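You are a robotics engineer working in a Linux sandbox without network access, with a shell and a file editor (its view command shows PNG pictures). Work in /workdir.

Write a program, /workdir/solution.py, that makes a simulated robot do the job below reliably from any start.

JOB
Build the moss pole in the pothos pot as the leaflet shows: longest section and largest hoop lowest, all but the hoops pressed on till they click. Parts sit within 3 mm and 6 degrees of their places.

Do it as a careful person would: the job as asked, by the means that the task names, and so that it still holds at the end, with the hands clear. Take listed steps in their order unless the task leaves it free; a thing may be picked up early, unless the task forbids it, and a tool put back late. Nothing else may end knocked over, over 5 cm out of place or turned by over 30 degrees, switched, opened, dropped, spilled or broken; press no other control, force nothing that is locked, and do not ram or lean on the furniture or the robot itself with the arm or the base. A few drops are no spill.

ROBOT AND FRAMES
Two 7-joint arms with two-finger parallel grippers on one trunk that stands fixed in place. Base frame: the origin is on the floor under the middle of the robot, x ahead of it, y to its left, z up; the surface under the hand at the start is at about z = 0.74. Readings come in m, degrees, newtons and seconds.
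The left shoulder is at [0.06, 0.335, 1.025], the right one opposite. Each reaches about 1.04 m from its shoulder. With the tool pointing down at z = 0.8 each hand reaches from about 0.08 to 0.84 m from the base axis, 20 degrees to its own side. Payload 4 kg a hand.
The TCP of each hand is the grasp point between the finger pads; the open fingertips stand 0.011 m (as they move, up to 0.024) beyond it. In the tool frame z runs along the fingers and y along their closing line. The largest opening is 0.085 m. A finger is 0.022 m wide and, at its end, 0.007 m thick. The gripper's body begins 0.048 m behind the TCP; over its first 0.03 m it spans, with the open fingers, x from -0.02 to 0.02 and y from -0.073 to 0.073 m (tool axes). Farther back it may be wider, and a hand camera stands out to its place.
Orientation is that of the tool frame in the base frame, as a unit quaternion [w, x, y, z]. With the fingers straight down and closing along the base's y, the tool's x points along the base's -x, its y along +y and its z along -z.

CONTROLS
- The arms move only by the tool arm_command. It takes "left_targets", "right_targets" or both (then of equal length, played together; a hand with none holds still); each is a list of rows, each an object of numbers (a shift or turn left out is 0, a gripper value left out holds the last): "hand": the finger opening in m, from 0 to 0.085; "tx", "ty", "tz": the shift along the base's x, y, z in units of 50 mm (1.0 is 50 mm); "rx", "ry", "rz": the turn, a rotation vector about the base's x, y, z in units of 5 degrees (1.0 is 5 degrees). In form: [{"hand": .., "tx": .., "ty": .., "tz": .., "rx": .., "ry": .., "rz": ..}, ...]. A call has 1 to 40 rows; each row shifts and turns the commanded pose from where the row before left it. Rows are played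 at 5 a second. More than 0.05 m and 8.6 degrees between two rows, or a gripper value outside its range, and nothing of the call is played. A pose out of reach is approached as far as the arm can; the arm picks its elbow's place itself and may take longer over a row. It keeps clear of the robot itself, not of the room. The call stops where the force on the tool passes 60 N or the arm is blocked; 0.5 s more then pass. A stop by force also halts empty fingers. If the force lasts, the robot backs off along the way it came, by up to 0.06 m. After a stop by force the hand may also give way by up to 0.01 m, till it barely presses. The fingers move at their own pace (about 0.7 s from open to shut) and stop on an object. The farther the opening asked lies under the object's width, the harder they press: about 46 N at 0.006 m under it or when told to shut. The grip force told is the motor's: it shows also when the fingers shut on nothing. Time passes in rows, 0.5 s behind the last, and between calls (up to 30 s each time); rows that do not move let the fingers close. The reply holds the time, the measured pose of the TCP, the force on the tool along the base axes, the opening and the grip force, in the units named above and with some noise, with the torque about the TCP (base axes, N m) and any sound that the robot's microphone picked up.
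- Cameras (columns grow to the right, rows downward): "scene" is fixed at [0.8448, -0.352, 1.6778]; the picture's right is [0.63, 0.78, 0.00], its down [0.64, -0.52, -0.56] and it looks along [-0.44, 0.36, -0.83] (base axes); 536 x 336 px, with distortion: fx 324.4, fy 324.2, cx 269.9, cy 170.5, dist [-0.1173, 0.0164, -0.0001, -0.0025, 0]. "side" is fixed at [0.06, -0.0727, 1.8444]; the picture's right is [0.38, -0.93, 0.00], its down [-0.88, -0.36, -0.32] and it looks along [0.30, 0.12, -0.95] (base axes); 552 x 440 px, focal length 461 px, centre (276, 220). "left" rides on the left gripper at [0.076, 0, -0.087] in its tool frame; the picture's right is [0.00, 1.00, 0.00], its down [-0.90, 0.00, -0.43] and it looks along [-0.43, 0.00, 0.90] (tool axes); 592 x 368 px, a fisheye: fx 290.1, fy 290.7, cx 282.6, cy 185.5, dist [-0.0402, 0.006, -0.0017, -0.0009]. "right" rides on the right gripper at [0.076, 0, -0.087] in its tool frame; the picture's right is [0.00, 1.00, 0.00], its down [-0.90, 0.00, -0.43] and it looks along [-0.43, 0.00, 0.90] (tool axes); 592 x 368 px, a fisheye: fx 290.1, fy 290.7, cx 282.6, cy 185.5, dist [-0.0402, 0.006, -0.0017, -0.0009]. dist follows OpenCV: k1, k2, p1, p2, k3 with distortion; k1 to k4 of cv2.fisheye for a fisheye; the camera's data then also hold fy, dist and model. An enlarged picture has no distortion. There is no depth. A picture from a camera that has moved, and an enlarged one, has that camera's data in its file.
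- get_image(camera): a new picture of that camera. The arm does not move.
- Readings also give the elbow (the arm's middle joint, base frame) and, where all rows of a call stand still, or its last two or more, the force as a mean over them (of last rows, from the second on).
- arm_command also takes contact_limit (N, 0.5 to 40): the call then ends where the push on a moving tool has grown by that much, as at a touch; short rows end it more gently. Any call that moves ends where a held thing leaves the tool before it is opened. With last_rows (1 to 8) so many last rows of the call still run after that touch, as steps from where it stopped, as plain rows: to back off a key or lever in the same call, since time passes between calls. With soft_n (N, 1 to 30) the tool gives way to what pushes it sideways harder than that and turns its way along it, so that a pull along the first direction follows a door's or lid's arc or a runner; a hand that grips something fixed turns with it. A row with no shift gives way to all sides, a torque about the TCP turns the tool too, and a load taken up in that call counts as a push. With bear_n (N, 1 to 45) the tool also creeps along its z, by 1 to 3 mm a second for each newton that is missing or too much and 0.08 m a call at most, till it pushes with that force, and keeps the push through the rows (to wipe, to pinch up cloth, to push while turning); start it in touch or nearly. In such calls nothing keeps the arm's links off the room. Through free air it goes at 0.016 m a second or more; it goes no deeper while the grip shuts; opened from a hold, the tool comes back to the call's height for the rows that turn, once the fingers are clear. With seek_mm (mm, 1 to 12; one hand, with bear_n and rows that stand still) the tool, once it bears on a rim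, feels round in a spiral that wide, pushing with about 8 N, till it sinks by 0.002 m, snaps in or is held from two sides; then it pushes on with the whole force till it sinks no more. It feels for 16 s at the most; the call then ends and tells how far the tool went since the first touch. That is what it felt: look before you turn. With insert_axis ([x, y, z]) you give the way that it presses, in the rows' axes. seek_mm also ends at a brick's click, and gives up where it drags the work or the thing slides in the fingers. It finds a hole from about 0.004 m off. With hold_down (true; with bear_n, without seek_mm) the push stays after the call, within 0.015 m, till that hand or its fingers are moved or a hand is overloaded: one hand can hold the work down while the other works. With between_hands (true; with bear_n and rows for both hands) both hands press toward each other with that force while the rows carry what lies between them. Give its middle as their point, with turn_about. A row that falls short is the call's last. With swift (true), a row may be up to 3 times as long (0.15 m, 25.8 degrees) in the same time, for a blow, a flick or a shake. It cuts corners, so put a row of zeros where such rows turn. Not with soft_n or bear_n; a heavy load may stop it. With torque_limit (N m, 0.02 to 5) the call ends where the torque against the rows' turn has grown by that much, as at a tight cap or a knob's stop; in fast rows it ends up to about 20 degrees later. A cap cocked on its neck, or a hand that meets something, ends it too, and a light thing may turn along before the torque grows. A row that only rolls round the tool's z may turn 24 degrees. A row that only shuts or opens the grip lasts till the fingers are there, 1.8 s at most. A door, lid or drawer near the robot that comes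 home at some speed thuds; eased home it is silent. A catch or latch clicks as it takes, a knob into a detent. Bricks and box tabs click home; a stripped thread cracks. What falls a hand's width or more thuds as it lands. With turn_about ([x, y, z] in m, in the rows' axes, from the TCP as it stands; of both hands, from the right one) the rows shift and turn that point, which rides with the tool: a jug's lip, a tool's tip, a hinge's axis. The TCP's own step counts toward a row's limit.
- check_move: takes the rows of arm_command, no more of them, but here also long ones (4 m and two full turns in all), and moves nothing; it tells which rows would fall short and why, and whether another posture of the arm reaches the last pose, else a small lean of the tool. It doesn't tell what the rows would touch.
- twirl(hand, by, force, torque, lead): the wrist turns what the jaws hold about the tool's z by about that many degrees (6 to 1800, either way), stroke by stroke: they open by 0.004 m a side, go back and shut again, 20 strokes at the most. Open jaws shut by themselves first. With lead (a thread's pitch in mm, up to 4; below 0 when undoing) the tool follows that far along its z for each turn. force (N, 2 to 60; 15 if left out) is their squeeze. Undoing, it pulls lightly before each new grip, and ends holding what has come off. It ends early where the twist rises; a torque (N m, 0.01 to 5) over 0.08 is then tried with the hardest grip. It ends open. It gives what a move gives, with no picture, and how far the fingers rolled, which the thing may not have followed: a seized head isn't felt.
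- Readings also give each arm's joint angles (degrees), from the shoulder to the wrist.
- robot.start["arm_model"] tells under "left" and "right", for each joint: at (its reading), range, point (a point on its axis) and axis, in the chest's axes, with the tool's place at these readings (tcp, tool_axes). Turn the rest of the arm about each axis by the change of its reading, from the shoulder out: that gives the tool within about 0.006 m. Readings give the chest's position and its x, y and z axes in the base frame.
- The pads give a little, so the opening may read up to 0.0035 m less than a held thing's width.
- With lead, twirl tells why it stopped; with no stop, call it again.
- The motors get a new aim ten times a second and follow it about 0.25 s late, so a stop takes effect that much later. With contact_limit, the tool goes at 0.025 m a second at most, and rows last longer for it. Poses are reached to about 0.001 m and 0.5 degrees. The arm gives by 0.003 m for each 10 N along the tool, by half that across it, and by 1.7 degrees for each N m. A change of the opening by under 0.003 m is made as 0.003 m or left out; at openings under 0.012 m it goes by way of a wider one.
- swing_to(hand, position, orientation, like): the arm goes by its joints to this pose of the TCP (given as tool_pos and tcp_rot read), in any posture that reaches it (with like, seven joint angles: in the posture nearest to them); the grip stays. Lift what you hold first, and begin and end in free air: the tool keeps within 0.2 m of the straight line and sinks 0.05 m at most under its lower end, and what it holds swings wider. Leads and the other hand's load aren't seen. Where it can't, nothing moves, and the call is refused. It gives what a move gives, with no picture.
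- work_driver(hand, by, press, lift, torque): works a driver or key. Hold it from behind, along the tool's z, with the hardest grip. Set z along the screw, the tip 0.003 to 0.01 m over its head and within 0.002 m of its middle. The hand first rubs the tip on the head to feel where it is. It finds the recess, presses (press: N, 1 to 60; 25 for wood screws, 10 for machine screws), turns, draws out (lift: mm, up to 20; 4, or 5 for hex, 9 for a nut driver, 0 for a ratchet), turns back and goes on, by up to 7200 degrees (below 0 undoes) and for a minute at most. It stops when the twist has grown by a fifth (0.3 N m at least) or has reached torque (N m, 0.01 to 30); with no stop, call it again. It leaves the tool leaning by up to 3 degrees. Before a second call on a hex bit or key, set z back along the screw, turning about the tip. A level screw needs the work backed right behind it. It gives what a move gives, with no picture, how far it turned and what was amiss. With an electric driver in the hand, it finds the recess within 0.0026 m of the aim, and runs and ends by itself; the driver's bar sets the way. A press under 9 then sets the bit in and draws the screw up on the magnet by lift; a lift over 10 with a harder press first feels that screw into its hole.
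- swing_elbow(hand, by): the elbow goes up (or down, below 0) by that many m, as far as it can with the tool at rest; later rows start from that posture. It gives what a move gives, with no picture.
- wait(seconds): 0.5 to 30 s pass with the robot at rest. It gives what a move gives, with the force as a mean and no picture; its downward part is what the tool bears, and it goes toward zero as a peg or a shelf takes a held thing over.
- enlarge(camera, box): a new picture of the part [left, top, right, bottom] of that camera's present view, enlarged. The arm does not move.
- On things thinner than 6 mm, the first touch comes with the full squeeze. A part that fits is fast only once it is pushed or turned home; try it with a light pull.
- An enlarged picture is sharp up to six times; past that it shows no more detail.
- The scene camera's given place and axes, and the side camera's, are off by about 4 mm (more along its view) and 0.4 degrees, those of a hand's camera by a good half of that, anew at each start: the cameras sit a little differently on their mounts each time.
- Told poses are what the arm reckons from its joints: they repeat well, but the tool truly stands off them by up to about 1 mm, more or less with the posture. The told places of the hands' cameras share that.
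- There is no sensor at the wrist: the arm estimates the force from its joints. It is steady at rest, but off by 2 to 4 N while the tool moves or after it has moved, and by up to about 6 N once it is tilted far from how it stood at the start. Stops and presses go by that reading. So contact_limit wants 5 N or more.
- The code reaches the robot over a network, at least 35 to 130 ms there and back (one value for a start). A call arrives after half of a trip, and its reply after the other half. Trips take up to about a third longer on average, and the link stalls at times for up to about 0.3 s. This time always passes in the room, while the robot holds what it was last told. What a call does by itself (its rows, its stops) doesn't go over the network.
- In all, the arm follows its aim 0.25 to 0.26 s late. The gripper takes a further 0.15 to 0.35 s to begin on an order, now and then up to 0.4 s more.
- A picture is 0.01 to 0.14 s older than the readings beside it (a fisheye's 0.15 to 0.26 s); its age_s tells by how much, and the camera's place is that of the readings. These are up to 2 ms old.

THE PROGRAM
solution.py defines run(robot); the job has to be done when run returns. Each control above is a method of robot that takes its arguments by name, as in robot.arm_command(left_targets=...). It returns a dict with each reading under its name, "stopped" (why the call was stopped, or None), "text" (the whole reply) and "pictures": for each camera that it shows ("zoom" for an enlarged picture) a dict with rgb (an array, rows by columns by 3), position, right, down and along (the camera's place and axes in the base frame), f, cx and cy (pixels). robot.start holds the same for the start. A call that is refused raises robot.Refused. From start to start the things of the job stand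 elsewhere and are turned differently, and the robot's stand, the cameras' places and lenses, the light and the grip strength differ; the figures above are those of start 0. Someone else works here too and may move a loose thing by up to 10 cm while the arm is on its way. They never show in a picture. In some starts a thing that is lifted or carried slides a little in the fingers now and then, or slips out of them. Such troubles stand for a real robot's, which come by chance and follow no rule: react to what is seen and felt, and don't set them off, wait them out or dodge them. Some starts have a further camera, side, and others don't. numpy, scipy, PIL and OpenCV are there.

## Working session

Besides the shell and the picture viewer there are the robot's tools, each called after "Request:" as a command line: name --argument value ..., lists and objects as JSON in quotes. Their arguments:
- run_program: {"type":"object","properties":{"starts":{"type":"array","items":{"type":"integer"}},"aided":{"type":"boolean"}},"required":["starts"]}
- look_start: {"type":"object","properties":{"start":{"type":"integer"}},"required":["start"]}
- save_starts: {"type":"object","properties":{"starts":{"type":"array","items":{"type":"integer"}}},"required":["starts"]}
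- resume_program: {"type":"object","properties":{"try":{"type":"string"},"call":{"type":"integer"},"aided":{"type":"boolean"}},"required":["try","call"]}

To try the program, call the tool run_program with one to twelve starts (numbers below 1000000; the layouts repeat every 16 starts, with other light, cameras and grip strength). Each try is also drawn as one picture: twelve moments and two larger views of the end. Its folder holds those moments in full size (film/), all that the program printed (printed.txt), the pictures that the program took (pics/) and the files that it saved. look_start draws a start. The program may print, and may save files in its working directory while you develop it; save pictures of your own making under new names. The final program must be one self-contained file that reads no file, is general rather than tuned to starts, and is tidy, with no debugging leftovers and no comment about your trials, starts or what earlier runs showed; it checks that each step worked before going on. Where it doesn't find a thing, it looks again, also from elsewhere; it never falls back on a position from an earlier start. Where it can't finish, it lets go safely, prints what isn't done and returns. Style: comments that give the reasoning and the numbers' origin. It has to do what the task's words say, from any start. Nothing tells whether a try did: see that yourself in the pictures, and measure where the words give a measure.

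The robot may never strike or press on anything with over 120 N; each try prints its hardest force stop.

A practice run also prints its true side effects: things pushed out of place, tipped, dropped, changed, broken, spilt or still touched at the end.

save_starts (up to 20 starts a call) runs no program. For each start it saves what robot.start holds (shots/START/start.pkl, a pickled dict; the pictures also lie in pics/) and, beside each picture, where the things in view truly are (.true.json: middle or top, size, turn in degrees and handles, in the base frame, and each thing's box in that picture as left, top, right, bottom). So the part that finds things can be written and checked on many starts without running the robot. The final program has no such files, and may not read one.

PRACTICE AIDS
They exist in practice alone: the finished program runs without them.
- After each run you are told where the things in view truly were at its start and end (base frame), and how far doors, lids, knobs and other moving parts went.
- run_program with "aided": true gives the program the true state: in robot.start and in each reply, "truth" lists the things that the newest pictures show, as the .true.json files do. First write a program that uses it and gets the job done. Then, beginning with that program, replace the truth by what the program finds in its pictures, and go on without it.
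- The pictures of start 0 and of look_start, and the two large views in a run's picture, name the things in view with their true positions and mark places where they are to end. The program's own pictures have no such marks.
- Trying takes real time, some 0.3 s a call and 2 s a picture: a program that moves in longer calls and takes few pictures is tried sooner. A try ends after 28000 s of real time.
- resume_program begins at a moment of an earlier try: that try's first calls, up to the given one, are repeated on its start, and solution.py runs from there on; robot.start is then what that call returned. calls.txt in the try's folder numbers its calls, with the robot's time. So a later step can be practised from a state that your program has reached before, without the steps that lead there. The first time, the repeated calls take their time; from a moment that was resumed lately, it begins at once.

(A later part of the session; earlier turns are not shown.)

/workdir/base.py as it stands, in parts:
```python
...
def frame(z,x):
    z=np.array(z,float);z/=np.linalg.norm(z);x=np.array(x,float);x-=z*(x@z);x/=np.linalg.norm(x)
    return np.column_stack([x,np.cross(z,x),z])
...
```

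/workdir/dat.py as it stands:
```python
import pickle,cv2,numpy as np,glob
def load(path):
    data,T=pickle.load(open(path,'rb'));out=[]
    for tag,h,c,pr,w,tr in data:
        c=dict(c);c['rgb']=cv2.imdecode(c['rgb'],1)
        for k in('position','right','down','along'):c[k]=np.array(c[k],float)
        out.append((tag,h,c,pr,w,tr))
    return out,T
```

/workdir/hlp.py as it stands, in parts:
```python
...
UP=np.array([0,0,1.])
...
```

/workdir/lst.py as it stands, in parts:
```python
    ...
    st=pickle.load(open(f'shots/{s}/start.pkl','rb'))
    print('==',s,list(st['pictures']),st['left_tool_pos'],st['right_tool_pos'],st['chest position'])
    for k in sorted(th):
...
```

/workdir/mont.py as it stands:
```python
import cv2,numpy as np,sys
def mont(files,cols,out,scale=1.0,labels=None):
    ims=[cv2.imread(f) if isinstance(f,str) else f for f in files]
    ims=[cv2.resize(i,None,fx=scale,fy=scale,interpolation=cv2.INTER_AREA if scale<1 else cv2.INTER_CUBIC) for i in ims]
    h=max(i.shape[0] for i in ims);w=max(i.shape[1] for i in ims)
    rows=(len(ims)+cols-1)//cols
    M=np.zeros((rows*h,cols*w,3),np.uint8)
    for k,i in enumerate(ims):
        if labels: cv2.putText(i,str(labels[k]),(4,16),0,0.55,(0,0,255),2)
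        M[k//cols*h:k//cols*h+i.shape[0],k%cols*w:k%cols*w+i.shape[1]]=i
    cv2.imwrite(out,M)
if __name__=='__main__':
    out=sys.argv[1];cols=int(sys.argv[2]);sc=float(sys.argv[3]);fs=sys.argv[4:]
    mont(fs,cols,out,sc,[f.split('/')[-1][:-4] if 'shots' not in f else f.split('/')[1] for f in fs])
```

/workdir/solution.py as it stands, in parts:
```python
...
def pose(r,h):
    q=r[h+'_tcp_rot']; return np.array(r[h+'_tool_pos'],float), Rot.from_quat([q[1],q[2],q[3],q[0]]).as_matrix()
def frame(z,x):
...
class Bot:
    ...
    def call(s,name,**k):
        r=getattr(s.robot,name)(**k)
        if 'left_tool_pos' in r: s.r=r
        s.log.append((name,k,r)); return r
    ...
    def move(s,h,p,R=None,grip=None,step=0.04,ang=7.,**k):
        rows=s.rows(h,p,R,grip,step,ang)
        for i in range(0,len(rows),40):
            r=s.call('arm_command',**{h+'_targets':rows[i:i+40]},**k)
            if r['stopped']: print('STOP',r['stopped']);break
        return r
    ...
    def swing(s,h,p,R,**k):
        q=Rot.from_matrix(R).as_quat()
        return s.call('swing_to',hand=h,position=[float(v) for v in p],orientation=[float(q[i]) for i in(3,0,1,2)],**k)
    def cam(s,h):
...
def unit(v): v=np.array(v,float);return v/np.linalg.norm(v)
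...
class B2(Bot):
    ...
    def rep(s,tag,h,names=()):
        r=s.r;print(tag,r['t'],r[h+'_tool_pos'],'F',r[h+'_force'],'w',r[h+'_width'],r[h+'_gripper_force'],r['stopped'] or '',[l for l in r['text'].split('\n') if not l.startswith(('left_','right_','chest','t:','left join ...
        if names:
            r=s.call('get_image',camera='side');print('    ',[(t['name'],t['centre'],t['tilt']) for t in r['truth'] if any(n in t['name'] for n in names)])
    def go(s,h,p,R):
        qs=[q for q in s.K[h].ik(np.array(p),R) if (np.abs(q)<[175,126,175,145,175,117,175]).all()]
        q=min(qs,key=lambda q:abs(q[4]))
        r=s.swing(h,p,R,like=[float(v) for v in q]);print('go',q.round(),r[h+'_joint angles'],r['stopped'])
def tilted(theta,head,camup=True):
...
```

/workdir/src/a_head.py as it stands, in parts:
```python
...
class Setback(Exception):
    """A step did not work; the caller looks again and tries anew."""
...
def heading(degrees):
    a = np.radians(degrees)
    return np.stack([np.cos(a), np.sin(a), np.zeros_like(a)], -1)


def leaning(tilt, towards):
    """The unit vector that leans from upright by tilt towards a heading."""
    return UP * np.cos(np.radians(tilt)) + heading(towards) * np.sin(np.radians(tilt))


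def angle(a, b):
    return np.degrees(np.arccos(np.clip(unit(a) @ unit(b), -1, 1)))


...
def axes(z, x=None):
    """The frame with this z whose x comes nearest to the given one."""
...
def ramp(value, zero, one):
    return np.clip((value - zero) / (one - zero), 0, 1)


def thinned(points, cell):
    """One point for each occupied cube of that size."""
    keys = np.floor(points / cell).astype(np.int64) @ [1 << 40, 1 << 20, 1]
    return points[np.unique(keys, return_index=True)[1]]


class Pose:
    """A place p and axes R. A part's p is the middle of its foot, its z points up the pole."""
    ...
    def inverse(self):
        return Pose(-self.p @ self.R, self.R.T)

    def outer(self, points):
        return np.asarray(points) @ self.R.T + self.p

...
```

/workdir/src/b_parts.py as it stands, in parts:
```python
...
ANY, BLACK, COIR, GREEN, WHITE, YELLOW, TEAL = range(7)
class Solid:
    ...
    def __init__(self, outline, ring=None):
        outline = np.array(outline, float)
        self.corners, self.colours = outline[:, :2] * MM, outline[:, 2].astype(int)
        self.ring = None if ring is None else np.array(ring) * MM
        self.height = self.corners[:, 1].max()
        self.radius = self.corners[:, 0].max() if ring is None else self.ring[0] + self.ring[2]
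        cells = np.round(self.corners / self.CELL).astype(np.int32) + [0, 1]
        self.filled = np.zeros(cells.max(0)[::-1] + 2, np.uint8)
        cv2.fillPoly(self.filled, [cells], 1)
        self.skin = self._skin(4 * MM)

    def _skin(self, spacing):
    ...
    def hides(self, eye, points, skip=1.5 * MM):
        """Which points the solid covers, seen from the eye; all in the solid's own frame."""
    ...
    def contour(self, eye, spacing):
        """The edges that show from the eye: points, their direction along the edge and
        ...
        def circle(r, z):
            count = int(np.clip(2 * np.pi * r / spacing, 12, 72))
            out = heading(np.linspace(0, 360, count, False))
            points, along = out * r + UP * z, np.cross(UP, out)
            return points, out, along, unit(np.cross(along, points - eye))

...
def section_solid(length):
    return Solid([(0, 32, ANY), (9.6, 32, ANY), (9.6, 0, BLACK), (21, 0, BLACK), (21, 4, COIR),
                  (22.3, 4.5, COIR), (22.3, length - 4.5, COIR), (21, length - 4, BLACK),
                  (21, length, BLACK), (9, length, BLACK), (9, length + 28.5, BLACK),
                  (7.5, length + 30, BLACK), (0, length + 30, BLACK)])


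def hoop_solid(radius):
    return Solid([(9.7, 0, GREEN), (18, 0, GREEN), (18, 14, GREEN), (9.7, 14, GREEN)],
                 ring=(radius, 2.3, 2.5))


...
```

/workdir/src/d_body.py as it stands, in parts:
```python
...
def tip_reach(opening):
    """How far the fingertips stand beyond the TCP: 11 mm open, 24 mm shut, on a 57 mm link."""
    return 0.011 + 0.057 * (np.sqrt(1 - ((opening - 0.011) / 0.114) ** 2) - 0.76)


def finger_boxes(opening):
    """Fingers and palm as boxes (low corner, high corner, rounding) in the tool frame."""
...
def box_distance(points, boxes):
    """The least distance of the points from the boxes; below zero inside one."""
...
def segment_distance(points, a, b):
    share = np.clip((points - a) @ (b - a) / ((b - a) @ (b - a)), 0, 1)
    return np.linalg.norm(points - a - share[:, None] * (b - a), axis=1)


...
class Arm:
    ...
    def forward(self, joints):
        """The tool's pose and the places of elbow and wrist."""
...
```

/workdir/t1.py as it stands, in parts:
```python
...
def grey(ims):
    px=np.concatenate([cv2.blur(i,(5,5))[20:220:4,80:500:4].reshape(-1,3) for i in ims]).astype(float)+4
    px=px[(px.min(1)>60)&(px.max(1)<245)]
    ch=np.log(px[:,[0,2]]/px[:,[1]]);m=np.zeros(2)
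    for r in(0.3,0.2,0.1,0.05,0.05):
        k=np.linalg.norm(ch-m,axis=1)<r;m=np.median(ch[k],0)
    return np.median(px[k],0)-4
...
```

```bash
cd /workdir/src; cat > e_pic.py <<'E'

# ---------------------------------------------------------------- pictures and contour fits

def table_grey(images):
    """The colour in which a camera shows the grey table: the commonest pale tint."""
    pixels = np.concatenate([cv2.blur(rgb, (5, 5))[20:220:4, 80:500:4].reshape(-1, 3)
                             for rgb in images]).astype(float)
    pixels = pixels[(pixels.min(1) > 50) & (pixels.max(1) < 250)]
    tints, tint = np.log(pixels[:, ::2] / pixels[:, 1:2]), np.zeros(2)
    for radius in (0.3, 0.2, 0.1, 0.05, 0.05):
        distance = np.linalg.norm(tints - tint, axis=1)
        near = distance <= max(radius, np.percentile(distance, 5))
        tint = np.median(tints[near], 0)
    return np.median(pixels[near], 0)


def tints(rgb):
    """Redness, yellowness and brightness of colours in which the table is (1, 1, 1)."""
    red, green, blue = np.moveaxis(rgb + np.float32(0.05), -1, 0)
    return np.log(red / green), np.log(green / blue), np.maximum(red, green) - np.float32(0.05)


def likeness(rgb):
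    """How well colours fit each material, 0 to 1, in the order ANY, BLACK ... TEAL.

    Measured (redness, yellowness, brightness): black (0, 0, 0.35), coir (0.33, 0.37, 0.8),
    board (0.15, 0.26, 1.15), hoop (-0.4, 0.4, 0.8), lid (0.2, 1.3, 1.3), pot (-0.25, -0.05, 0.7).
    """
    red, yellow, bright = tints(rgb)
    plain = ramp(np.hypot(red, yellow), 0.24, 0.12)
    return np.stack([
        np.ones_like(red),
        plain * ramp(bright, 0.78, 0.5),
        ramp(red, 0.2, 0.29) * ramp(yellow, 0.75, 0.55) * ramp(bright, 1.3, 1.05),
        ramp(red, 0.1, -0.15) * ramp(yellow - 0.3 * red, 0.08, 0.2) * ramp(yellow, 0.85, 0.6),
        plain * ramp(bright, 0.3, 0.6),
        ramp(yellow, 0.6, 0.95) * ramp(red, -0.05, 0.08) * ramp(red, 0.45, 0.33),
        ramp(red, -0.07, -0.18) * ramp(yellow, 0.12, 0.0)], -1)


class Picture:
    """A hand camera's picture, colour balanced, with what the hand covered in it."""

    def __init__(self, data, grey, tool, opening, offset=np.zeros(3), load=None):
        self.rgb = np.float32(data["rgb"] / grey)
        self.focal = np.array([data["f"], data.get("fy", data["f"])])
        self.centre = np.array([data["cx"], data["cy"]])
        self.fisheye = data["dist"] if data.get("model") == "fisheye" else None
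        self.camera = Pose(data["position"] + tool.R @ offset,
                           np.column_stack([data["right"], data["down"], data["along"]]))
        self.tool, self.opening, self.load = tool, opening, load
        self._blurs = {}

    def in_hand(self):
        """The same picture with the tool frame for its world, to fit what the hand holds."""
        twin = object.__new__(Picture)
        vars(twin).update(vars(self), camera=self.tool.inverse() @ self.camera,
                          tool=Pose(np.zeros(3), np.eye(3)), load=None)
        return twin

    def pixels(self, points):
        local = self.camera.inner(points)
        if self.fisheye is None:
            return local[..., :2] / np.maximum(local[..., 2:], 1e-4) * self.focal + self.centre
        off_axis = np.linalg.norm(local[..., :2], axis=-1, keepdims=True) + 1e-9
        a = np.arctan2(off_axis, local[..., 2:])
        a = a * np.polyval([*self.fisheye[::-1], 1], a * a)
        return local[..., :2] / off_axis * a * self.focal + self.centre

    def shows(self, points):
        pixels, size = self.pixels(points), np.array(self.rgb.shape[1::-1])
        seen = ((pixels > 3) & (pixels < size - 4)).all(1)
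        if self.fisheye is not None:    # the lens's circle ends at about 300 px
            seen &= np.linalg.norm(pixels - self.centre, axis=1) < 280
        seen[seen] = ~hand_hides(self.tool.inner(self.camera.p), self.tool.inner(points[seen]),
                                 self.opening, self.load)
        return seen

    def sample(self, pixels, blur):
        blur = round(blur * 2) / 2
        if blur not in self._blurs:
            self._blurs[blur] = cv2.GaussianBlur(self.rgb, (0, 0), blur + 0.1)
        return cv2.remap(self._blurs[blur], np.float32(pixels), None, cv2.INTER_LINEAR,
                         borderMode=cv2.BORDER_REPLICATE)


def hand_hides(eye, points, opening, load):
    """Which points the fingers or their load cover; all in the tool frame."""
    if not len(points):
        return np.zeros(0, bool)
    boxes = np.vstack([finger_boxes(opening), WRIST_BOXES[:1]])
    rays = (points - eye)[:, None] + 1e-9
    first, second = (boxes[:, :3] - MM - eye) / rays, (boxes[:, 3:6] + MM - eye) / rays
    enter, leave = np.minimum(first, second).max(2), np.maximum(first, second).min(2)
    hidden = ((enter < leave) & (enter < 1) & (leave > 0)).any(1)
    if load is not None:
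        solid, grip = load
        hidden |= solid.hides(grip.inner(eye), grip.inner(points))
    return hidden


Edges = namedtuple("Edges", "slope place strength noise outline")
Fit = namedtuple("Fit", "pose support count")


def edges_near(solid, pose, picture, search):
    """For each visible contour point, the picture's three best edges within search of it.

    slope tells how the point moves across the edge for a shift and a turn of the solid.
    """
    middle = pose.along(solid.height / 2)
    pixel = np.linalg.norm(middle - picture.camera.p) / picture.focal[0]
    points, along, across, behind, ahead = solid.contour(pose.inner(picture.camera.p),
                                                         max(2 * MM, 3 * pixel))
    seen = picture.shows(pose.outer(points))
    if seen.sum() < 5:
        return None
    points, behind, ahead = pose.outer(points[seen]), behind[seen], ahead[seen]
    along, across = along[seen] @ pose.R.T, across[seen] @ pose.R.T

    step = max(search / 14, 0.6 * pixel)
    aside = int(np.ceil(max(0.8 * MM, 1.6 * pixel) / step))    # where a face's colour is read
    reach = int(np.ceil(search / step)) + aside + 1
    offsets = np.arange(-reach, reach + 1) * step
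    at = picture.pixels(points)
    run = (picture.pixels(points + across * MM) - at) / MM
    sideways = (picture.pixels(points + along * MM) - at) / MM * 2 * step
    line = at[:, None] + run[:, None] * offsets[:, None]
    strips = [picture.sample(line + k * sideways[:, None], 0.8 * step / pixel) for k in (-1, 0, 1)]
    colour = sum(strips) / 3
    change = np.linalg.norm(np.gradient(colour, axis=1), axis=2)
    crossing = np.linalg.norm(strips[2] - strips[0], axis=2) / 4

    # An edge counts for its contrast against the local brightness, if it runs the right way
    # and has the right colours at its sides.
    like, rows = likeness(colour), np.arange(len(points))
    inner = slice(aside, -aside)
    strength = (change / (colour.mean(2) + 0.15) * max(1, 1.5 * pixel / step))[:, inner] ** 2
    strength = strength / (strength + 0.06 ** 2)
    strength *= (change ** 2 / (change ** 2 + 2 * crossing ** 2 + 1e-9))[:, inner]
    before, after = like[:, :-2 * aside], like[:, 2 * aside:]
    strength *= (0.25 + 0.75 * before[rows, :, behind]) * (0.25 + 0.75 * after[rows, :, ahead])
    outline = (behind == ANY) | (ahead == ANY)
    beyond = np.where((behind == ANY)[:, None], before[rows, :, ahead], after[rows, :, behind])
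    strength *= 1 - 0.4 * beyond * (outline & (behind + ahead != WHITE))[:, None]
    left, top, right = (change[:, aside + k:len(offsets) - aside + k] for k in (-1, 0, 1))
    strength *= (top > left) & (top >= right)
    place = offsets[inner] + step * (right - left) / (2 * np.maximum(2 * top - left - right, 1e-6))
    best = np.argsort(-strength, axis=1)[:, :3]
    return Edges(np.hstack([across, np.cross(points - middle, across) @ pose.R[:, :2]]),
                 np.take_along_axis(place, best, 1), np.take_along_axis(strength, best, 1),
                 np.full(len(points), np.hypot(0.35 * MM, 0.55 * pixel)), outline)


def agreement(edges, moves, slack):
    """For trial moves of the solid: the weight of each edge, and how far off it then lies."""
    miss = edges.place - (moves @ edges.slope.T)[..., None]
    return edges.strength * np.exp(-0.5 * miss ** 2 / (edges.noise ** 2 + slack ** 2)[:, None]), miss


def fit(solid, guess, pictures, search, shift=0.03, tilt=30.0):
    """Fit the solid's contour to the pictures.

    search is how far off the guess may be; shift (one value, or one for each axis) and tilt
    say how far the guess is trusted. support is the share of the outline that lies on
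    edges, count the number of contour points in view.
    """
    rng = np.random.default_rng(0)
    pose = guess
    size = max(solid.radius, solid.height / 2)
    spread = np.r_[np.broadcast_to(shift, 3), np.radians([tilt, tilt])]
    for passed, search in enumerate((search, max(search / 2, 2 * MM), 2 * MM)):
        found = [e for e in (edges_near(solid, pose, p, search) for p in pictures) if e]
        if not found:
            return Fit(guess, 0.0, 0)
        edges = Edges(*(np.concatenate(column) for column in zip(*found)))
        strayed = np.r_[pose.along(solid.height / 2) - guess.along(solid.height / 2),
                        np.cross(guess.z, pose.z) @ pose.R[:, :2]]
        # Neighbouring points err alike, so a picture counts as some 30 measurements.
        worth = min(1.0, 30 * len(found) / len(edges.noise))

        def merit(moves, slack):
            return (worth * agreement(edges, moves, slack)[0].max(2).sum(1)
                    - 0.5 * np.square((strayed + moves) / spread).sum(1))

        moves = np.zeros((1, 5))
        if passed == 0:
            scale = np.minimum(spread, search / 2 / np.array([1, 1, 1, size, size]))
            trials = rng.normal(size=(300, 5)) * scale
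            moves = np.vstack([moves, trials[np.argsort(-merit(trials, search / 5))[:6]]])
        for slack in search * np.repeat([0.25, 0.12, 0.05, 0] if passed < 2 else [0.1, 0], 3):
            weight, miss = agreement(edges, moves, slack)
            weight *= weight / (weight.sum(2, keepdims=True) + 1e-9)
            weight *= worth / (edges.noise ** 2 + slack ** 2)[:, None]
            stiffness = (edges.slope.T * weight.sum(2)[:, None]) @ edges.slope + np.diag(spread ** -2)
            pull = (weight * miss).sum(2) @ edges.slope - (strayed + moves) / spread ** 2
            moves = moves + np.linalg.solve(stiffness, pull[..., None])[..., 0]
        move = moves[np.argmax(merit(moves, 0))]
        R = pose.R @ Rotation.from_rotvec([*move[3:], 0]).as_matrix()
        pose = Pose(pose.along(solid.height / 2) + move[:3] - R[:, 2] * solid.height / 2, R)
    on_edge = agreement(edges, move[None], 0.3 * MM)[0][0].max(1)[edges.outline]
    return Fit(pose, on_edge.sum() / (len(on_edge) + 10), len(edges.noise))
E
cd ..; cat > dev.py <<'E'
import glob,os,pickle,sys,time
for f in sorted(glob.glob('/workdir/src/[a-y]_*.py')): exec(compile(open(f).read(),f,'exec'),globals())
from dat import load
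from mont import mont
np.set_printoptions(precision=2,suppress=True,linewidth=200)
def show(pic,items=(),crop=None,size=400):
    im=np.ascontiguousarray(np.uint8(np.clip(pic.rgb,0,1.6)**0.8*170)[...,::-1]);o=np.zeros(2);k=1
    if crop is not None:
        c=pic.pixels(crop[0]);r=crop[1]*pic.focal[0]/np.linalg.norm(crop[0]-pic.camera.p);k=size/2/r;o=c-r
        im=cv2.warpAffine(im,np.array([[k,0,-o[0]*k],[0,k,-o[1]*k]]),(size,size),flags=cv2.INTER_CUBIC)
    for it in items:
        solid,pose=it[:2];col=it[2] if len(it)>2 else (0,0,255)
        P=pose.outer(solid.contour(pose.inner(pic.camera.p),2*MM)[0]);P=P[pic.shows(P)]
        for u in (pic.pixels(P)-o)*k: cv2.circle(im,tuple(np.round(u*16).astype(int).tolist()),12,col,-1,cv2.LINE_AA,4)
    return im
E
cat > t2.py <<'E'
from dev import *
SOL={'black stake':STAKE,'long coir section':section_solid(80),'medium coir section':section_solid(62),'short coir section':section_solid(44),'large hoop':hoop_solid(58),'small hoop':hoop_solid(42),'white drip cup':CUP,'yellow lid':LID,'potted pothos':POT}
def pics(s):
    d,T=load(f'runs/012_start{s}/data.pkl');G={h:table_grey([x[2]['rgb'] for x in d if x[0]=='survey' and x[1]==h]) for h in HANDS}
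    return [(x[0],x[1],Picture(x[2],G[x[1]],Pose(*x[3]),x[4])) for x in d],T
if __name__=='__main__':
  ims=[];out={}
  for s in map(int,sys.argv[1:]):
    P,T=pics(s)
    for n,S in SOL.items():
        V=[p for t,h,p in P if t==n]
        if not V:continue
        t=T[n];c=np.array(t['centre']);t0=time.time()
        if S is POT: G=[Pose([c[0]+a,c[1]+b,0.74],np.eye(3)) for a in(-.02,0,.02) for b in(-.02,0,.02)]
        else:
            hs=[t['yaw']+90,t['yaw']-90] if t['tilt']>40 and S is not STAKE else range(0,360,30) if t['tilt']>3 else [0]
            G=[Pose(c-leaning(t['tilt'],h)*S.height/2,axes(leaning(t['tilt'],h))) for h in hs]
        F=[fit(S,g,V,(14 if S is POT else 8)*MM,tilt=0.3 if S is POT else 30) for g in G];f=max(F,key=lambda f:f.support)
        out[s,n]=f.pose.p,f.pose.R
        print(s,n,(f.pose.along(S.height/2)-c)*1e3,'tilt %.1f/%d sup %.2f n %d  %.2fs'%(angle(f.pose.z,UP),t['tilt'],f.support,f.count,(time.time()-t0)/len(G)),np.sort([g.support for g in F])[::-1][:5])
        ims.append(show(V[1],[(S,f.pose)],(f.pose.along(S.height*(0.9 if S is POT else 0.5)),max(S.radius,S.height/2)*1.3),390))
  pickle.dump(out,open('v/fits.pkl','wb'))
  mont(ims[:18],5,'v/a.png')
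E
python3 t2.py 4 5
```

```text
4 black stake [ 1.28 -2.08 -3.81] tilt 89.6/90 sup 0.53 n 502  0.08s [0.53 0.52 0.22 0.15 0.12]
4 long coir section [ 2.54 -0.02 -6.1 ] tilt 91.4/90 sup 0.44 n 517  0.06s [0.44 0.25]
4 medium coir section [ 2.46 -1.9  -6.95] tilt 89.2/90 sup 0.36 n 548  0.07s [0.36 0.12]
4 short coir section [ 1.8  -1.96 -8.66] tilt 91.4/90 sup 0.43 n 566  0.07s [0.43 0.12]
4 large hoop [1.17 1.8  5.01] tilt 1.3/0 sup 0.54 n 725  0.08s [0.54]
4 small hoop [-2.21  2.96  3.28] tilt 0.1/0 sup 0.73 n 722  0.08s [0.73]
4 white drip cup [ 1.37 -0.21  7.02] tilt 0.9/0 sup 0.78 n 483  0.07s [0.78]
4 yellow lid [ 1.95 -1.6   2.43] tilt 17.9/19 sup 0.63 n 505  0.08s [0.63 0.63 0.63 0.63 0.63]
4 potted pothos [ 22.04  13.37 -32.49] tilt 0.0/0 sup 0.22 n 722  0.11s [0.22 0.21 0.18 0.09 0.08]
5 black stake [-1.3  -2.28 -8.05] tilt 69.3/68 sup 0.58 n 597  0.06s [0.58 0.15 0.13 0.12 0.12]
5 long coir section [-1.1  -1.63 -6.37] tilt 90.3/90 sup 0.42 n 516  0.06s [0.42 0.19]
5 medium coir section [-1.62 -1.88 -5.23] tilt 91.0/90 sup 0.46 n 536  0.06s [0.46 0.15]
5 short coir section [-2.53 -1.37 -5.8 ] tilt 90.1/90 sup 0.49 n 549  0.08s [0.49 0.17]
5 large hoop [-0.29  0.66 -0.74] tilt 0.5/0 sup 0.73 n 718  0.08s [0.73]
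5 small hoop [ 1.16 -1.28  3.9 ] tilt 1.1/0 sup 0.43 n 727  0.09s [0.43]
5 white drip cup [-3.3   1.54 -1.61] tilt 2.8/0 sup 0.56 n 476  0.08s [0.56]
5 yellow lid [-1.15  0.68 -4.57] tilt 9.4/0 sup 0.48 n 471  0.07s [0.48]
5 potted pothos [-24.15  -6.86 -39.65] tilt 0.0/0 sup 0.32 n 743  0.08s [0.32 0.32 0.12 0.1  0.08]
```

View /workdir/v/a.png

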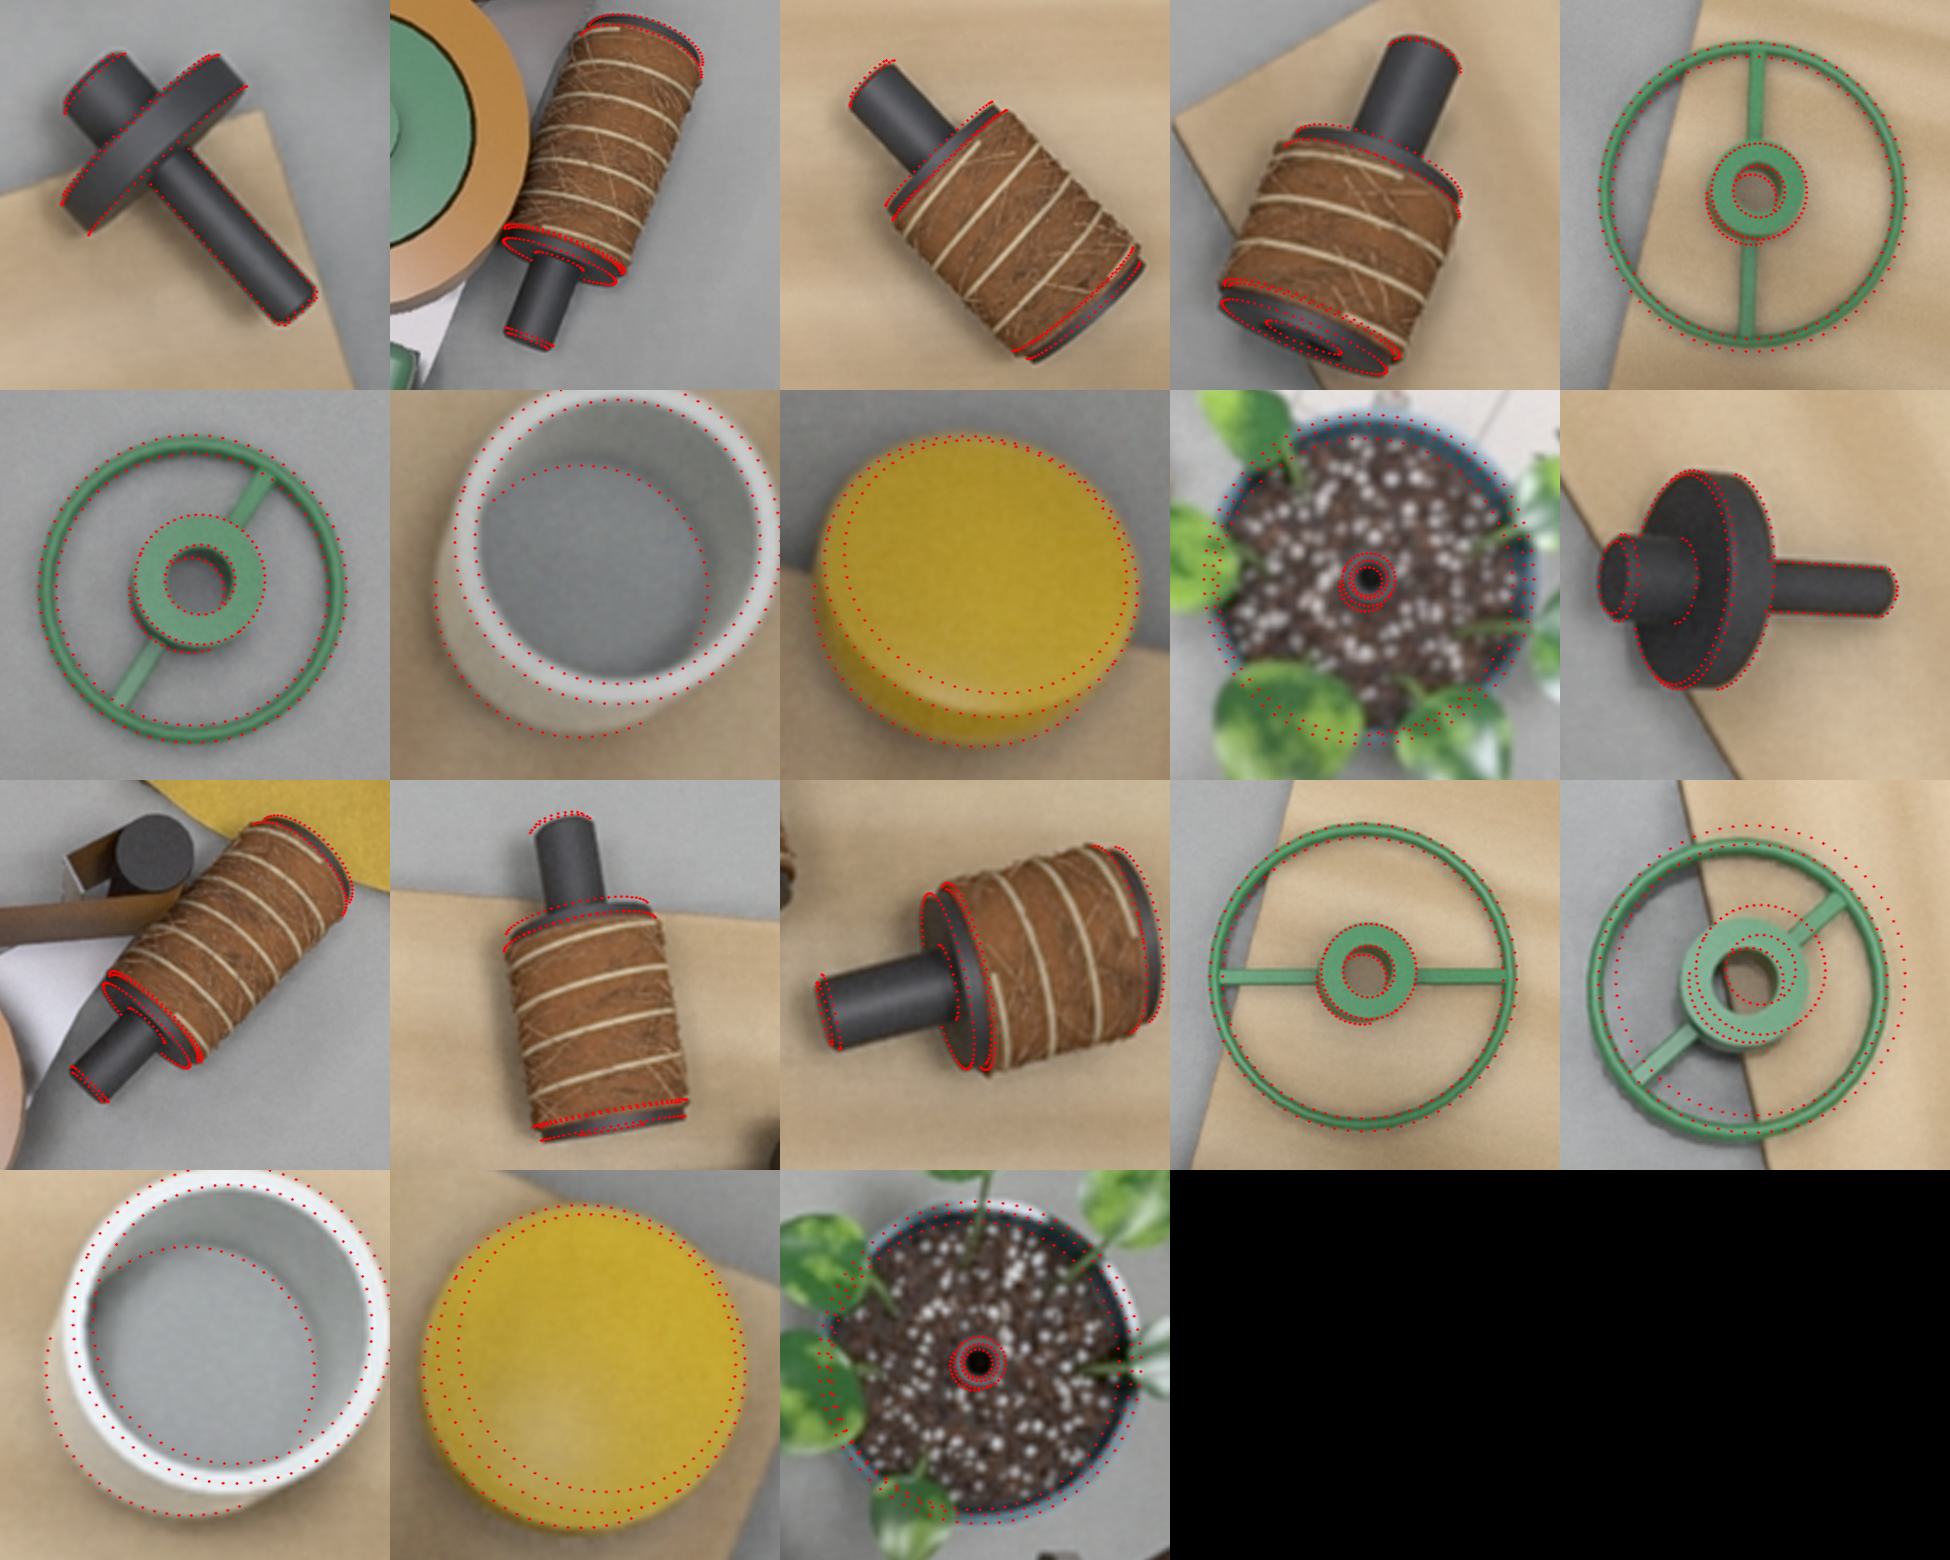

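```bash
cd /workdir/src; python3 - <<'E'
s=open('b_parts.py').read()
s=s.replace("""        cv2.fillPoly(self.filled, [cells], 1)
""","""        cv2.fillPoly(self.filled, [cells], 1)
        self.filled = cv2.erode(self.filled, np.ones((5, 5)))    # so that no edge hides itself
""")
open('b_parts.py','w').write(s)
s=open('e_pic.py').read()
a=s.index('class Picture:');b=s.index('    def pixels(self')
s=s[:a]+'''class Picture:
    """A hand camera's view: its lens and pose, what the hand covers, and the balanced colours.

    load is the solid that the hand holds and its pose in the tool frame.
    """

    def __init__(self, lens, camera, tool, opening, load=None, rgb=None):
        self.lens, self.camera, self.tool = lens, camera, tool
        self.opening, self.load, self.rgb = opening, load, rgb
        self.focal = np.array([lens["f"], lens.get("fy", lens["f"])])
        self.centre = np.array([lens["cx"], lens["cy"]])
        self.size = np.array(lens["rgb"].shape[1::-1])
        self.fisheye = lens["dist"] if lens.get("model") == "fisheye" else None
        self._blurs = {}

    def in_hand(self):
        """The same picture with the tool frame for its world, to fit what the hand holds."""
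        return Picture(self.lens, self.tool.inverse() @ self.camera, Pose(np.zeros(3), np.eye(3)),
                       self.opening, rgb=self.rgb)

'''+s[b:]
s=s.replace("""        pixels, size = self.pixels(points), np.array(self.rgb.shape[1::-1])
        seen = ((pixels > 3) & (pixels < size - 4)).all(1)
""","""        pixels = self.pixels(points)
        seen = ((pixels > 3) & (pixels < self.size - 4)).all(1)
""")
s=s.replace("""Edges = namedtuple(""",'''class OpenPads:
    """Edges of the fully open finger pads as the hand's own camera sees them (tool frame).

    They stand in for a solid in a fit, which tells how the camera sits on its mount.
    """
    height = radius = 0.04

    @staticmethod
    def contour(eye, spacing):
        half, tip = FULL_OPENING / 2 / MM, tip_reach(FULL_OPENING) / MM
        lines = MM * np.array([[[-11, half, tip - 30], [-11, half, tip - 5]],
                               [[-7, half, tip], [7, half, tip]],
                               [[10.3, half + 1.5, tip - 0.7], [10.3, half + 5.5, tip - 0.7]]])
        lines = np.concatenate([lines, lines * [1, -1, 1]])
        points = np.linspace(lines[:, 0], lines[:, 1], 10).reshape(-1, 3)
        along = np.tile(unit(lines[:, 1] - lines[:, 0]), (10, 1))
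        across = unit(np.cross(along, points - eye))
        middle = np.sign(points[:, 1:2]) * EY * (half + 4) * MM + UP * (tip - 19) * MM
        across *= np.sign(((points - middle) * across).sum(1, keepdims=True))
        return points, along, across, np.full(len(points), BLACK), np.full(len(points), ANY)


Edges = namedtuple(''')
s=s.replace("""        seen[seen] = ~hand_hides(self.tool.inner(self.camera.p), self.tool.inner(points[seen]),
                                 self.opening, self.load)
""","""        if self.opening is not None:
            seen[seen] = ~hand_hides(self.tool.inner(self.camera.p), self.tool.inner(points[seen]),
                                     self.opening, self.load)
""")
open('e_pic.py','w').write(s)
E
cat > g_room.py <<'E'

# ---------------------------------------------------------------- what is in the way

CORNERS = np.array(list(itertools.product((0, 3), (1, 4), (2, 5))))


class Room:
    """The table, the wall on its right, the things of the job and all else that stands about."""

    def __init__(self):
        self.things = {}                  # name: (solid, pose)
        self.clutter = np.zeros((0, 3))
        self.ground = None
        # Till they have been seen: the wall just beyond the right shoulder's own sweep, and
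        # the far end of the table where the arms' reach ends.
        self.wall = (-EY, 0.46)
        self.far = 0.80

    def floor(self, points):
        """The height of table or board under the points; before the survey, that of the leaves."""
        if self.ground is None:
            return np.full(len(points), 0.9)
        return np.where(self.ground.at(self.ground.near_board, points), BOARD_Z, TABLE_Z)

    def points(self, without=None, cell=3 * MM):
        skins = [pose.outer(solid.skin) for name, (solid, pose) in self.things.items()
                 if name != without]
        return thinned(np.concatenate([self.clutter, *skins]), cell)

    def hand_gap(self, tool, opening, points, load=None):
        """The least clearance of the hand and its load. The pads may come 4 mm nearer to the
        table than to other things, since flat parts are taken close above it."""
        boxes = np.vstack([finger_boxes(opening), WRIST_BOXES])
        local = tool.inner(points)
        near = (local[:, 0] ** 2 + local[:, 1] ** 2 < 0.15 ** 2) & (local[:, 2] < 0.07)
        inset = boxes[:, :6] + boxes[:, 6:] * [1, 1, 1, -1, -1, -1]
        corners = tool.outer(inset[:, CORNERS].reshape(-1, 3))
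        rounding = np.repeat(boxes[:, 6], len(CORNERS))
        gaps = [box_distance(local[near], boxes),
                (corners[:, 2] - rounding - self.floor(corners) + 4 * MM * (rounding == 0)).min(),
                (self.wall[1] - corners @ self.wall[0] - rounding).min(),
                (self.far - corners[:, 0] - rounding).min()]
        if load is not None:
            solid, grip = load
            held = tool @ grip
            local = held.inner(points)
            beside = np.hypot(local[:, 0], local[:, 1]) - solid.radius
            beyond = np.abs(local[:, 2] - solid.height / 2) - solid.height / 2
            skin = held.outer(solid.skin[::7])
            gaps += [np.hypot(np.maximum(beside, 0), np.maximum(beyond, 0)).min(initial=1),
                     (skin[:, 2] - self.floor(skin)).min(),
                     (self.wall[1] - skin @ self.wall[0]).min()]
        return min(gaps)

E
cat > h_hands.py <<'E'

# ---------------------------------------------------------------- moving and looking

class Hands:
    """Both arms: their readings, moves that keep clear of the room, and their cameras."""
    REST = {"left": Pose([0.32, 0.50, 1.12], axes(-UP, heading(25))),
            "right": Pose([0.35, -0.33, 1.12], axes(-UP, EX))}

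    def __init__(self, robot, room):
        self.robot, self.room, self.state = robot, room, robot.start
        self.arms = {hand: Arm(hand, self.state["chest position"]) for hand in HANDS}
        self.lens = {hand: self.state["pictures"][hand] for hand in HANDS}
        self.grey = {hand: table_grey([self.lens[hand]["rgb"]]) for hand in HANDS}
        self.mount_error = {hand: np.zeros(3) for hand in HANDS}
        self.load = {hand: None for hand in HANDS}
        self.bodies = {hand: self._rest_of_robot(hand) for hand in HANDS}
        self.clicks = 0
        self.rng = np.random.default_rng(0)

    def call(self, control, **arguments):
        reply = getattr(self.robot, control)(**arguments)
        if "left_tool_pos" in reply:
            self.state = reply
        self.clicks += str(reply.get("heard", "")).count("snap")
        return reply

    def tool(self, hand):
        w, x, y, z = self.state[hand + "_tcp_rot"]
        return Pose(self.state[hand + "_tool_pos"], Rotation.from_quat([x, y, z, w]).as_matrix())

    def joints(self, hand):
        return np.array(self.state[hand + "_joint angles"], float)

    def opening(self, hand):
        return min(self.state[hand + "_width"], FULL_OPENING)

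    def force(self, hand):
        return np.array(self.state[hand + "_force"], float)

    # ---- clearance

    def _rest_of_robot(self, hand, other_joints=None):
        """Centre lines of the other arm (at rest, unless its joints are given), of the two
        pedestals and of the camera mast."""
        other = other_hand(hand)
        arm = self.arms[other]
        tool, elbow, wrist = arm.forward(arm.posture(self.REST[other]) if other_joints is None
                                         else other_joints)
        own = self.arms[hand].shoulder
        lines = [(arm.shoulder, elbow), (elbow, wrist), (wrist, tool.p),
                 (tool.outer([0, -0.03, -0.06]), tool.outer([0, 0.03, -0.06])),
                 (tool.outer([0, 0, -0.12]), tool.outer([0.05, 0, -0.12])),
                 (arm.shoulder, arm.shoulder - UP * 0.3), (own, own - UP * 0.3),
                 (UP * 0.75, UP * 1.6)]
        return np.concatenate([np.linspace(a, b, int(np.linalg.norm(b - a) / 0.04) + 2)
                               for a, b in lines])

    def arm_gap(self, hand, joints, points, body=None):
        """The clearance of the arm's links from the room and from the rest of the robot,
        less 15 mm: the arm picks its elbow's place itself."""
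        tool, elbow, wrist = self.arms[hand].forward(joints)
        body = self.bodies[hand] if body is None else body
        normal, distance = self.room.wall
        links = min(distance - normal @ elbow, elbow[2] - 1.0,
                    segment_distance(points[points[:, 2] > wrist[2] - 0.15], elbow, wrist)
                    .min(initial=1),
                    segment_distance(body, elbow, wrist).min() - Arm.RADIUS) - Arm.RADIUS
        boxes = np.vstack([finger_boxes(FULL_OPENING), WRIST_BOXES])
        return min(links, box_distance(tool.inner(body), boxes) - Arm.RADIUS) - 0.015

    def gap(self, hand, tool, points, opening=None):
        """The clearance of hand, load and arm at a pose; below zero if it is out of reach."""
        joints = self.arms[hand].posture(tool)
        if joints is None:
            return -1.0
        opening = self.opening(hand) if opening is None else opening
        return min(self.room.hand_gap(tool, opening, points, self.load[hand]),
                   self.arm_gap(hand, joints, points))

    # ---- moves

    def glide(self, hand, goal, step=0.025, opening=None, **options):
        """Go straight, by step for each row. Returns why the move was stopped, or None."""
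        tool = self.tool(hand)
        shift = goal.p - tool.p
        twist = Rotation.from_matrix(goal.R @ tool.R.T).as_rotvec(degrees=True)
        count = int(np.clip(max(np.linalg.norm(shift) / step, np.linalg.norm(twist) / 5), 0, 39)) + 1
        row = dict(zip(("tx", "ty", "tz", "rx", "ry", "rz"),
                       (np.r_[shift / 0.05, twist / 5] / count).tolist()))
        if opening is not None:
            row["hand"] = float(opening)
        return self.call("arm_command", **{hand + "_targets": [row] * count}, **options)["stopped"]

    def set_opening(self, hand, opening):
        self.call("arm_command", **{hand + "_targets": [{"hand": float(opening)}]})

    def _route(self, hand, goal):
        """Joint postures that lead to the goal's, with clear straight lines between them."""
        arm, start = self.arms[hand], self.joints(hand)
        points = self.room.points(cell=8 * MM)
        body = self._rest_of_robot(hand, self.joints(other_hand(hand)))

        def clearance(joints):
            tool = arm.forward(joints)[0]
            return tool, min(self.room.hand_gap(tool, self.opening(hand), points, self.load[hand]),
                             self.arm_gap(hand, joints, points, body))

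        ends = [clearance(start), clearance(goal)]

        def is_clear(stops):
            path = np.concatenate([np.linspace(a, b, int(np.abs(b - a).max() / 2.5) + 2)[1:]
                                   for a, b in zip(stops, stops[1:])])
            for joints in self.rng.permutation(path):
                tool, gap = clearance(joints)
                # 3 cm on the way, less close to an end that has less.
                wanted = min(0.03, *(g - 4 * MM + 0.1 * np.linalg.norm(tool.p - end.p)
                                     for end, g in ends))
                if gap < wanted or tool.z[2] > 0.3:
                    return False
            return True

        def length(stops):
            return np.linalg.norm(np.diff(stops, axis=0) * [3, 4, 2, 3, 1, 2, 1], axis=1).sum()

        if is_clear([start, goal]):
            return [start, goal]
        for vias, scatter in ((1, 15), (2, 15), (1, 35), (2, 35), (3, 25)):
            routes = []
            for _ in range(250):
                shares = np.sort(self.rng.random((vias, 1)), axis=0)
                noise = self.rng.normal(size=(vias, 7)) * scatter * [1, 1, 0, 1, 1, 1, 1]
                middle = np.clip(start + shares * (goal - start) + noise, arm.LOW + 6, arm.HIGH - 6)
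                routes.append([start, *middle, goal])
            for stops in sorted(routes, key=length):
                if is_clear(stops):
                    return stops
        raise Setback("no clear way for the %s arm" % hand)

    def travel(self, hand, goal):
        """Swing to a pose in free air, in legs short enough to stay on the checked route."""
        arm = self.arms[hand]
        posture = arm.posture(goal)
        if posture is None:
            raise Setback("out of the %s arm's reach" % hand)
        if np.abs(posture - self.joints(hand)).max() < 0.5:
            return
        stops = self._route(hand, posture)
        for a, b in zip(stops, stops[1:]):
            legs = int(np.abs((b - a) / [45, 35, 60, 45, 70, 45, 100]).max()) + 1
            for joints in np.linspace(a, b, legs + 1)[1:]:
                pose = arm.forward(joints)[0]
                x, y, z, w = Rotation.from_matrix(pose.R).as_quat().tolist()
                try:
                    stopped = self.call("swing_to", hand=hand, position=pose.p.tolist(),
                                        orientation=[w, x, y, z], like=joints.tolist())["stopped"]
                except self.robot.Refused as refusal:
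                    raise Setback("swing refused: %s" % refusal) from None
                if stopped:
                    raise Setback("swing stopped: %s" % stopped)

    def rest(self, hand):
        self.travel(hand, self.REST[hand])

    # ---- pictures

    def view(self, hand, tool):
        """What the hand's camera would have in view with the tool at that pose."""
        camera = tool @ Pose(CAMERA_AT + self.mount_error[hand], CAMERA_AXES)
        return Picture(self.lens[hand], camera, tool, self.opening(hand), self.load[hand])

    def photos(self, hand, *subjects):
        """A picture for each subject: enlarged to hold its points, or the whole view for None."""
        self.call("wait", seconds=0.5)    # the arm lags 0.25 s and a picture is as old again
        view, pictures = self.view(hand, self.tool(hand)), []
        for points in subjects:
            if points is None:
                data = self.call("get_image", camera=hand)["pictures"][hand]
            else:
                pixels = np.clip(view.pixels(points), 0, view.size)
                middle = (pixels.min(0) + pixels.max(0)) / 2
                half = np.clip(np.ptp(pixels, axis=0).max() * 0.55 + 10, 50, 180)
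                box = np.r_[np.maximum(middle - half, 0), np.minimum(middle + half, view.size)]
                data = self.call("enlarge", camera=hand, box=box.astype(int).tolist())["pictures"]["zoom"]
            camera = Pose(data["position"] + view.tool.R @ self.mount_error[hand],
                          np.column_stack([data["right"], data["down"], data["along"]]))
            pictures.append(Picture(data, camera, view.tool, view.opening, view.load,
                                    np.float32(data["rgb"] / self.grey[hand])))
        return pictures


def other_hand(hand):
    return HANDS[1 - HANDS.index(hand)]


def tool_for_camera(place, along, outward):
    """The tool pose that puts the camera at a place, looking along a direction, with the top
    of its picture outward."""
    camera = Pose(place, axes(along, np.cross(along, outward)))
    return camera @ Pose(CAMERA_AT, CAMERA_AXES).inverse()

E
cd ..; cat > exp7.py <<'E'
import pickle
def run(robot):
    room=Room();H=Hands(robot,room);data=[];T={t['name']:t for t in robot.start['truth']}
    def keep(tag,h,pic):
        c=dict(pic.lens);c['rgb']=cv2.imencode('.png',c['rgb'])[1]
        data.append((tag,h,c,(pic.tool.p,pic.tool.R),pic.opening,None))
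    oc=H.call
    def call(n,**k):
        r=oc(n,**k)
        for t in r.get('truth',[]):T[t['name']]=t
        return r
    H.call=call
    try:
        H.rest('left')
        for h,ys in(('right',(-0.33,-0.17,-0.01)),('left',(0.14,0.32,0.5))):
            for i,(x,lean) in enumerate(((0.38,-15),(0.47,-12),(0.56,-3),(0.65,8))):
                for y in ys[::(-1)**i]:
                    H.travel(h,tool_for_camera([x,y,1.2],-leaning(-lean,0),EX));keep('survey',h,H.photos(h,None)[0])
                    if i==1 and y!=ys[1]:keep('pads',h,H.photos(h,H.tool(h).outer(OpenPads.contour(CAMERA_AT,0)[0]))[0])
            H.rest(h)
        room.floor=lambda P:np.full(len(P),0.84)
        for name in ['potted pothos','black stake','long coir section','medium coir section','short coir section','large hoop','medium hoop','small hoop','white drip cup','yellow lid']:
            P=np.array(T[name]['centre']);h='left' if P[1]>0 else 'right';H.rest(other_hand(h))
            az=np.degrees(np.arctan2(P[1]-H.arms[h].shoulder[1],P[0]-0.06));r=max(T[name]['size'])/2
            if 'pot' in name:r=0.09
            for dy,lean in itertools.product((0,50,-50,90,-90),(0,20,-20)):
                x=heading(az+dy);y=np.cross(UP,x);al=-leaning(lean,az)
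                ps=[tool_for_camera(P-al*0.27+o,al,x) for o in(0.03*x,-0.07*x+0.05*y,-0.07*x-0.05*y)]
                if all(H.gap(h,p,np.zeros((0,3)))>0.01 for p in ps):break
            else: print('no look',name);continue
            for p in ps:
                H.travel(h,p);keep(name,h,H.photos(h,P+heading(np.arange(0,360,45))*r)[0])
    finally: pickle.dump((data,T),open('data.pkl','wb'))
E
cat src/[a-h]_*.py exp7.py > solution.py; python3 -c "
from dev import *
t=tool_for_camera([.4,0,1.2],-UP,EX);print(t.p,t.R);print(CAMERA_AXES.T)"
```

```text
[0.37 0.   1.09] [[ 0.9   0.    0.43]
 [ 0.   -1.    0.  ]
 [ 0.43  0.   -0.9 ]]
[[ 0.    1.    0.  ]
 [-0.9   0.   -0.43]
 [-0.43  0.    0.9 ]]
```

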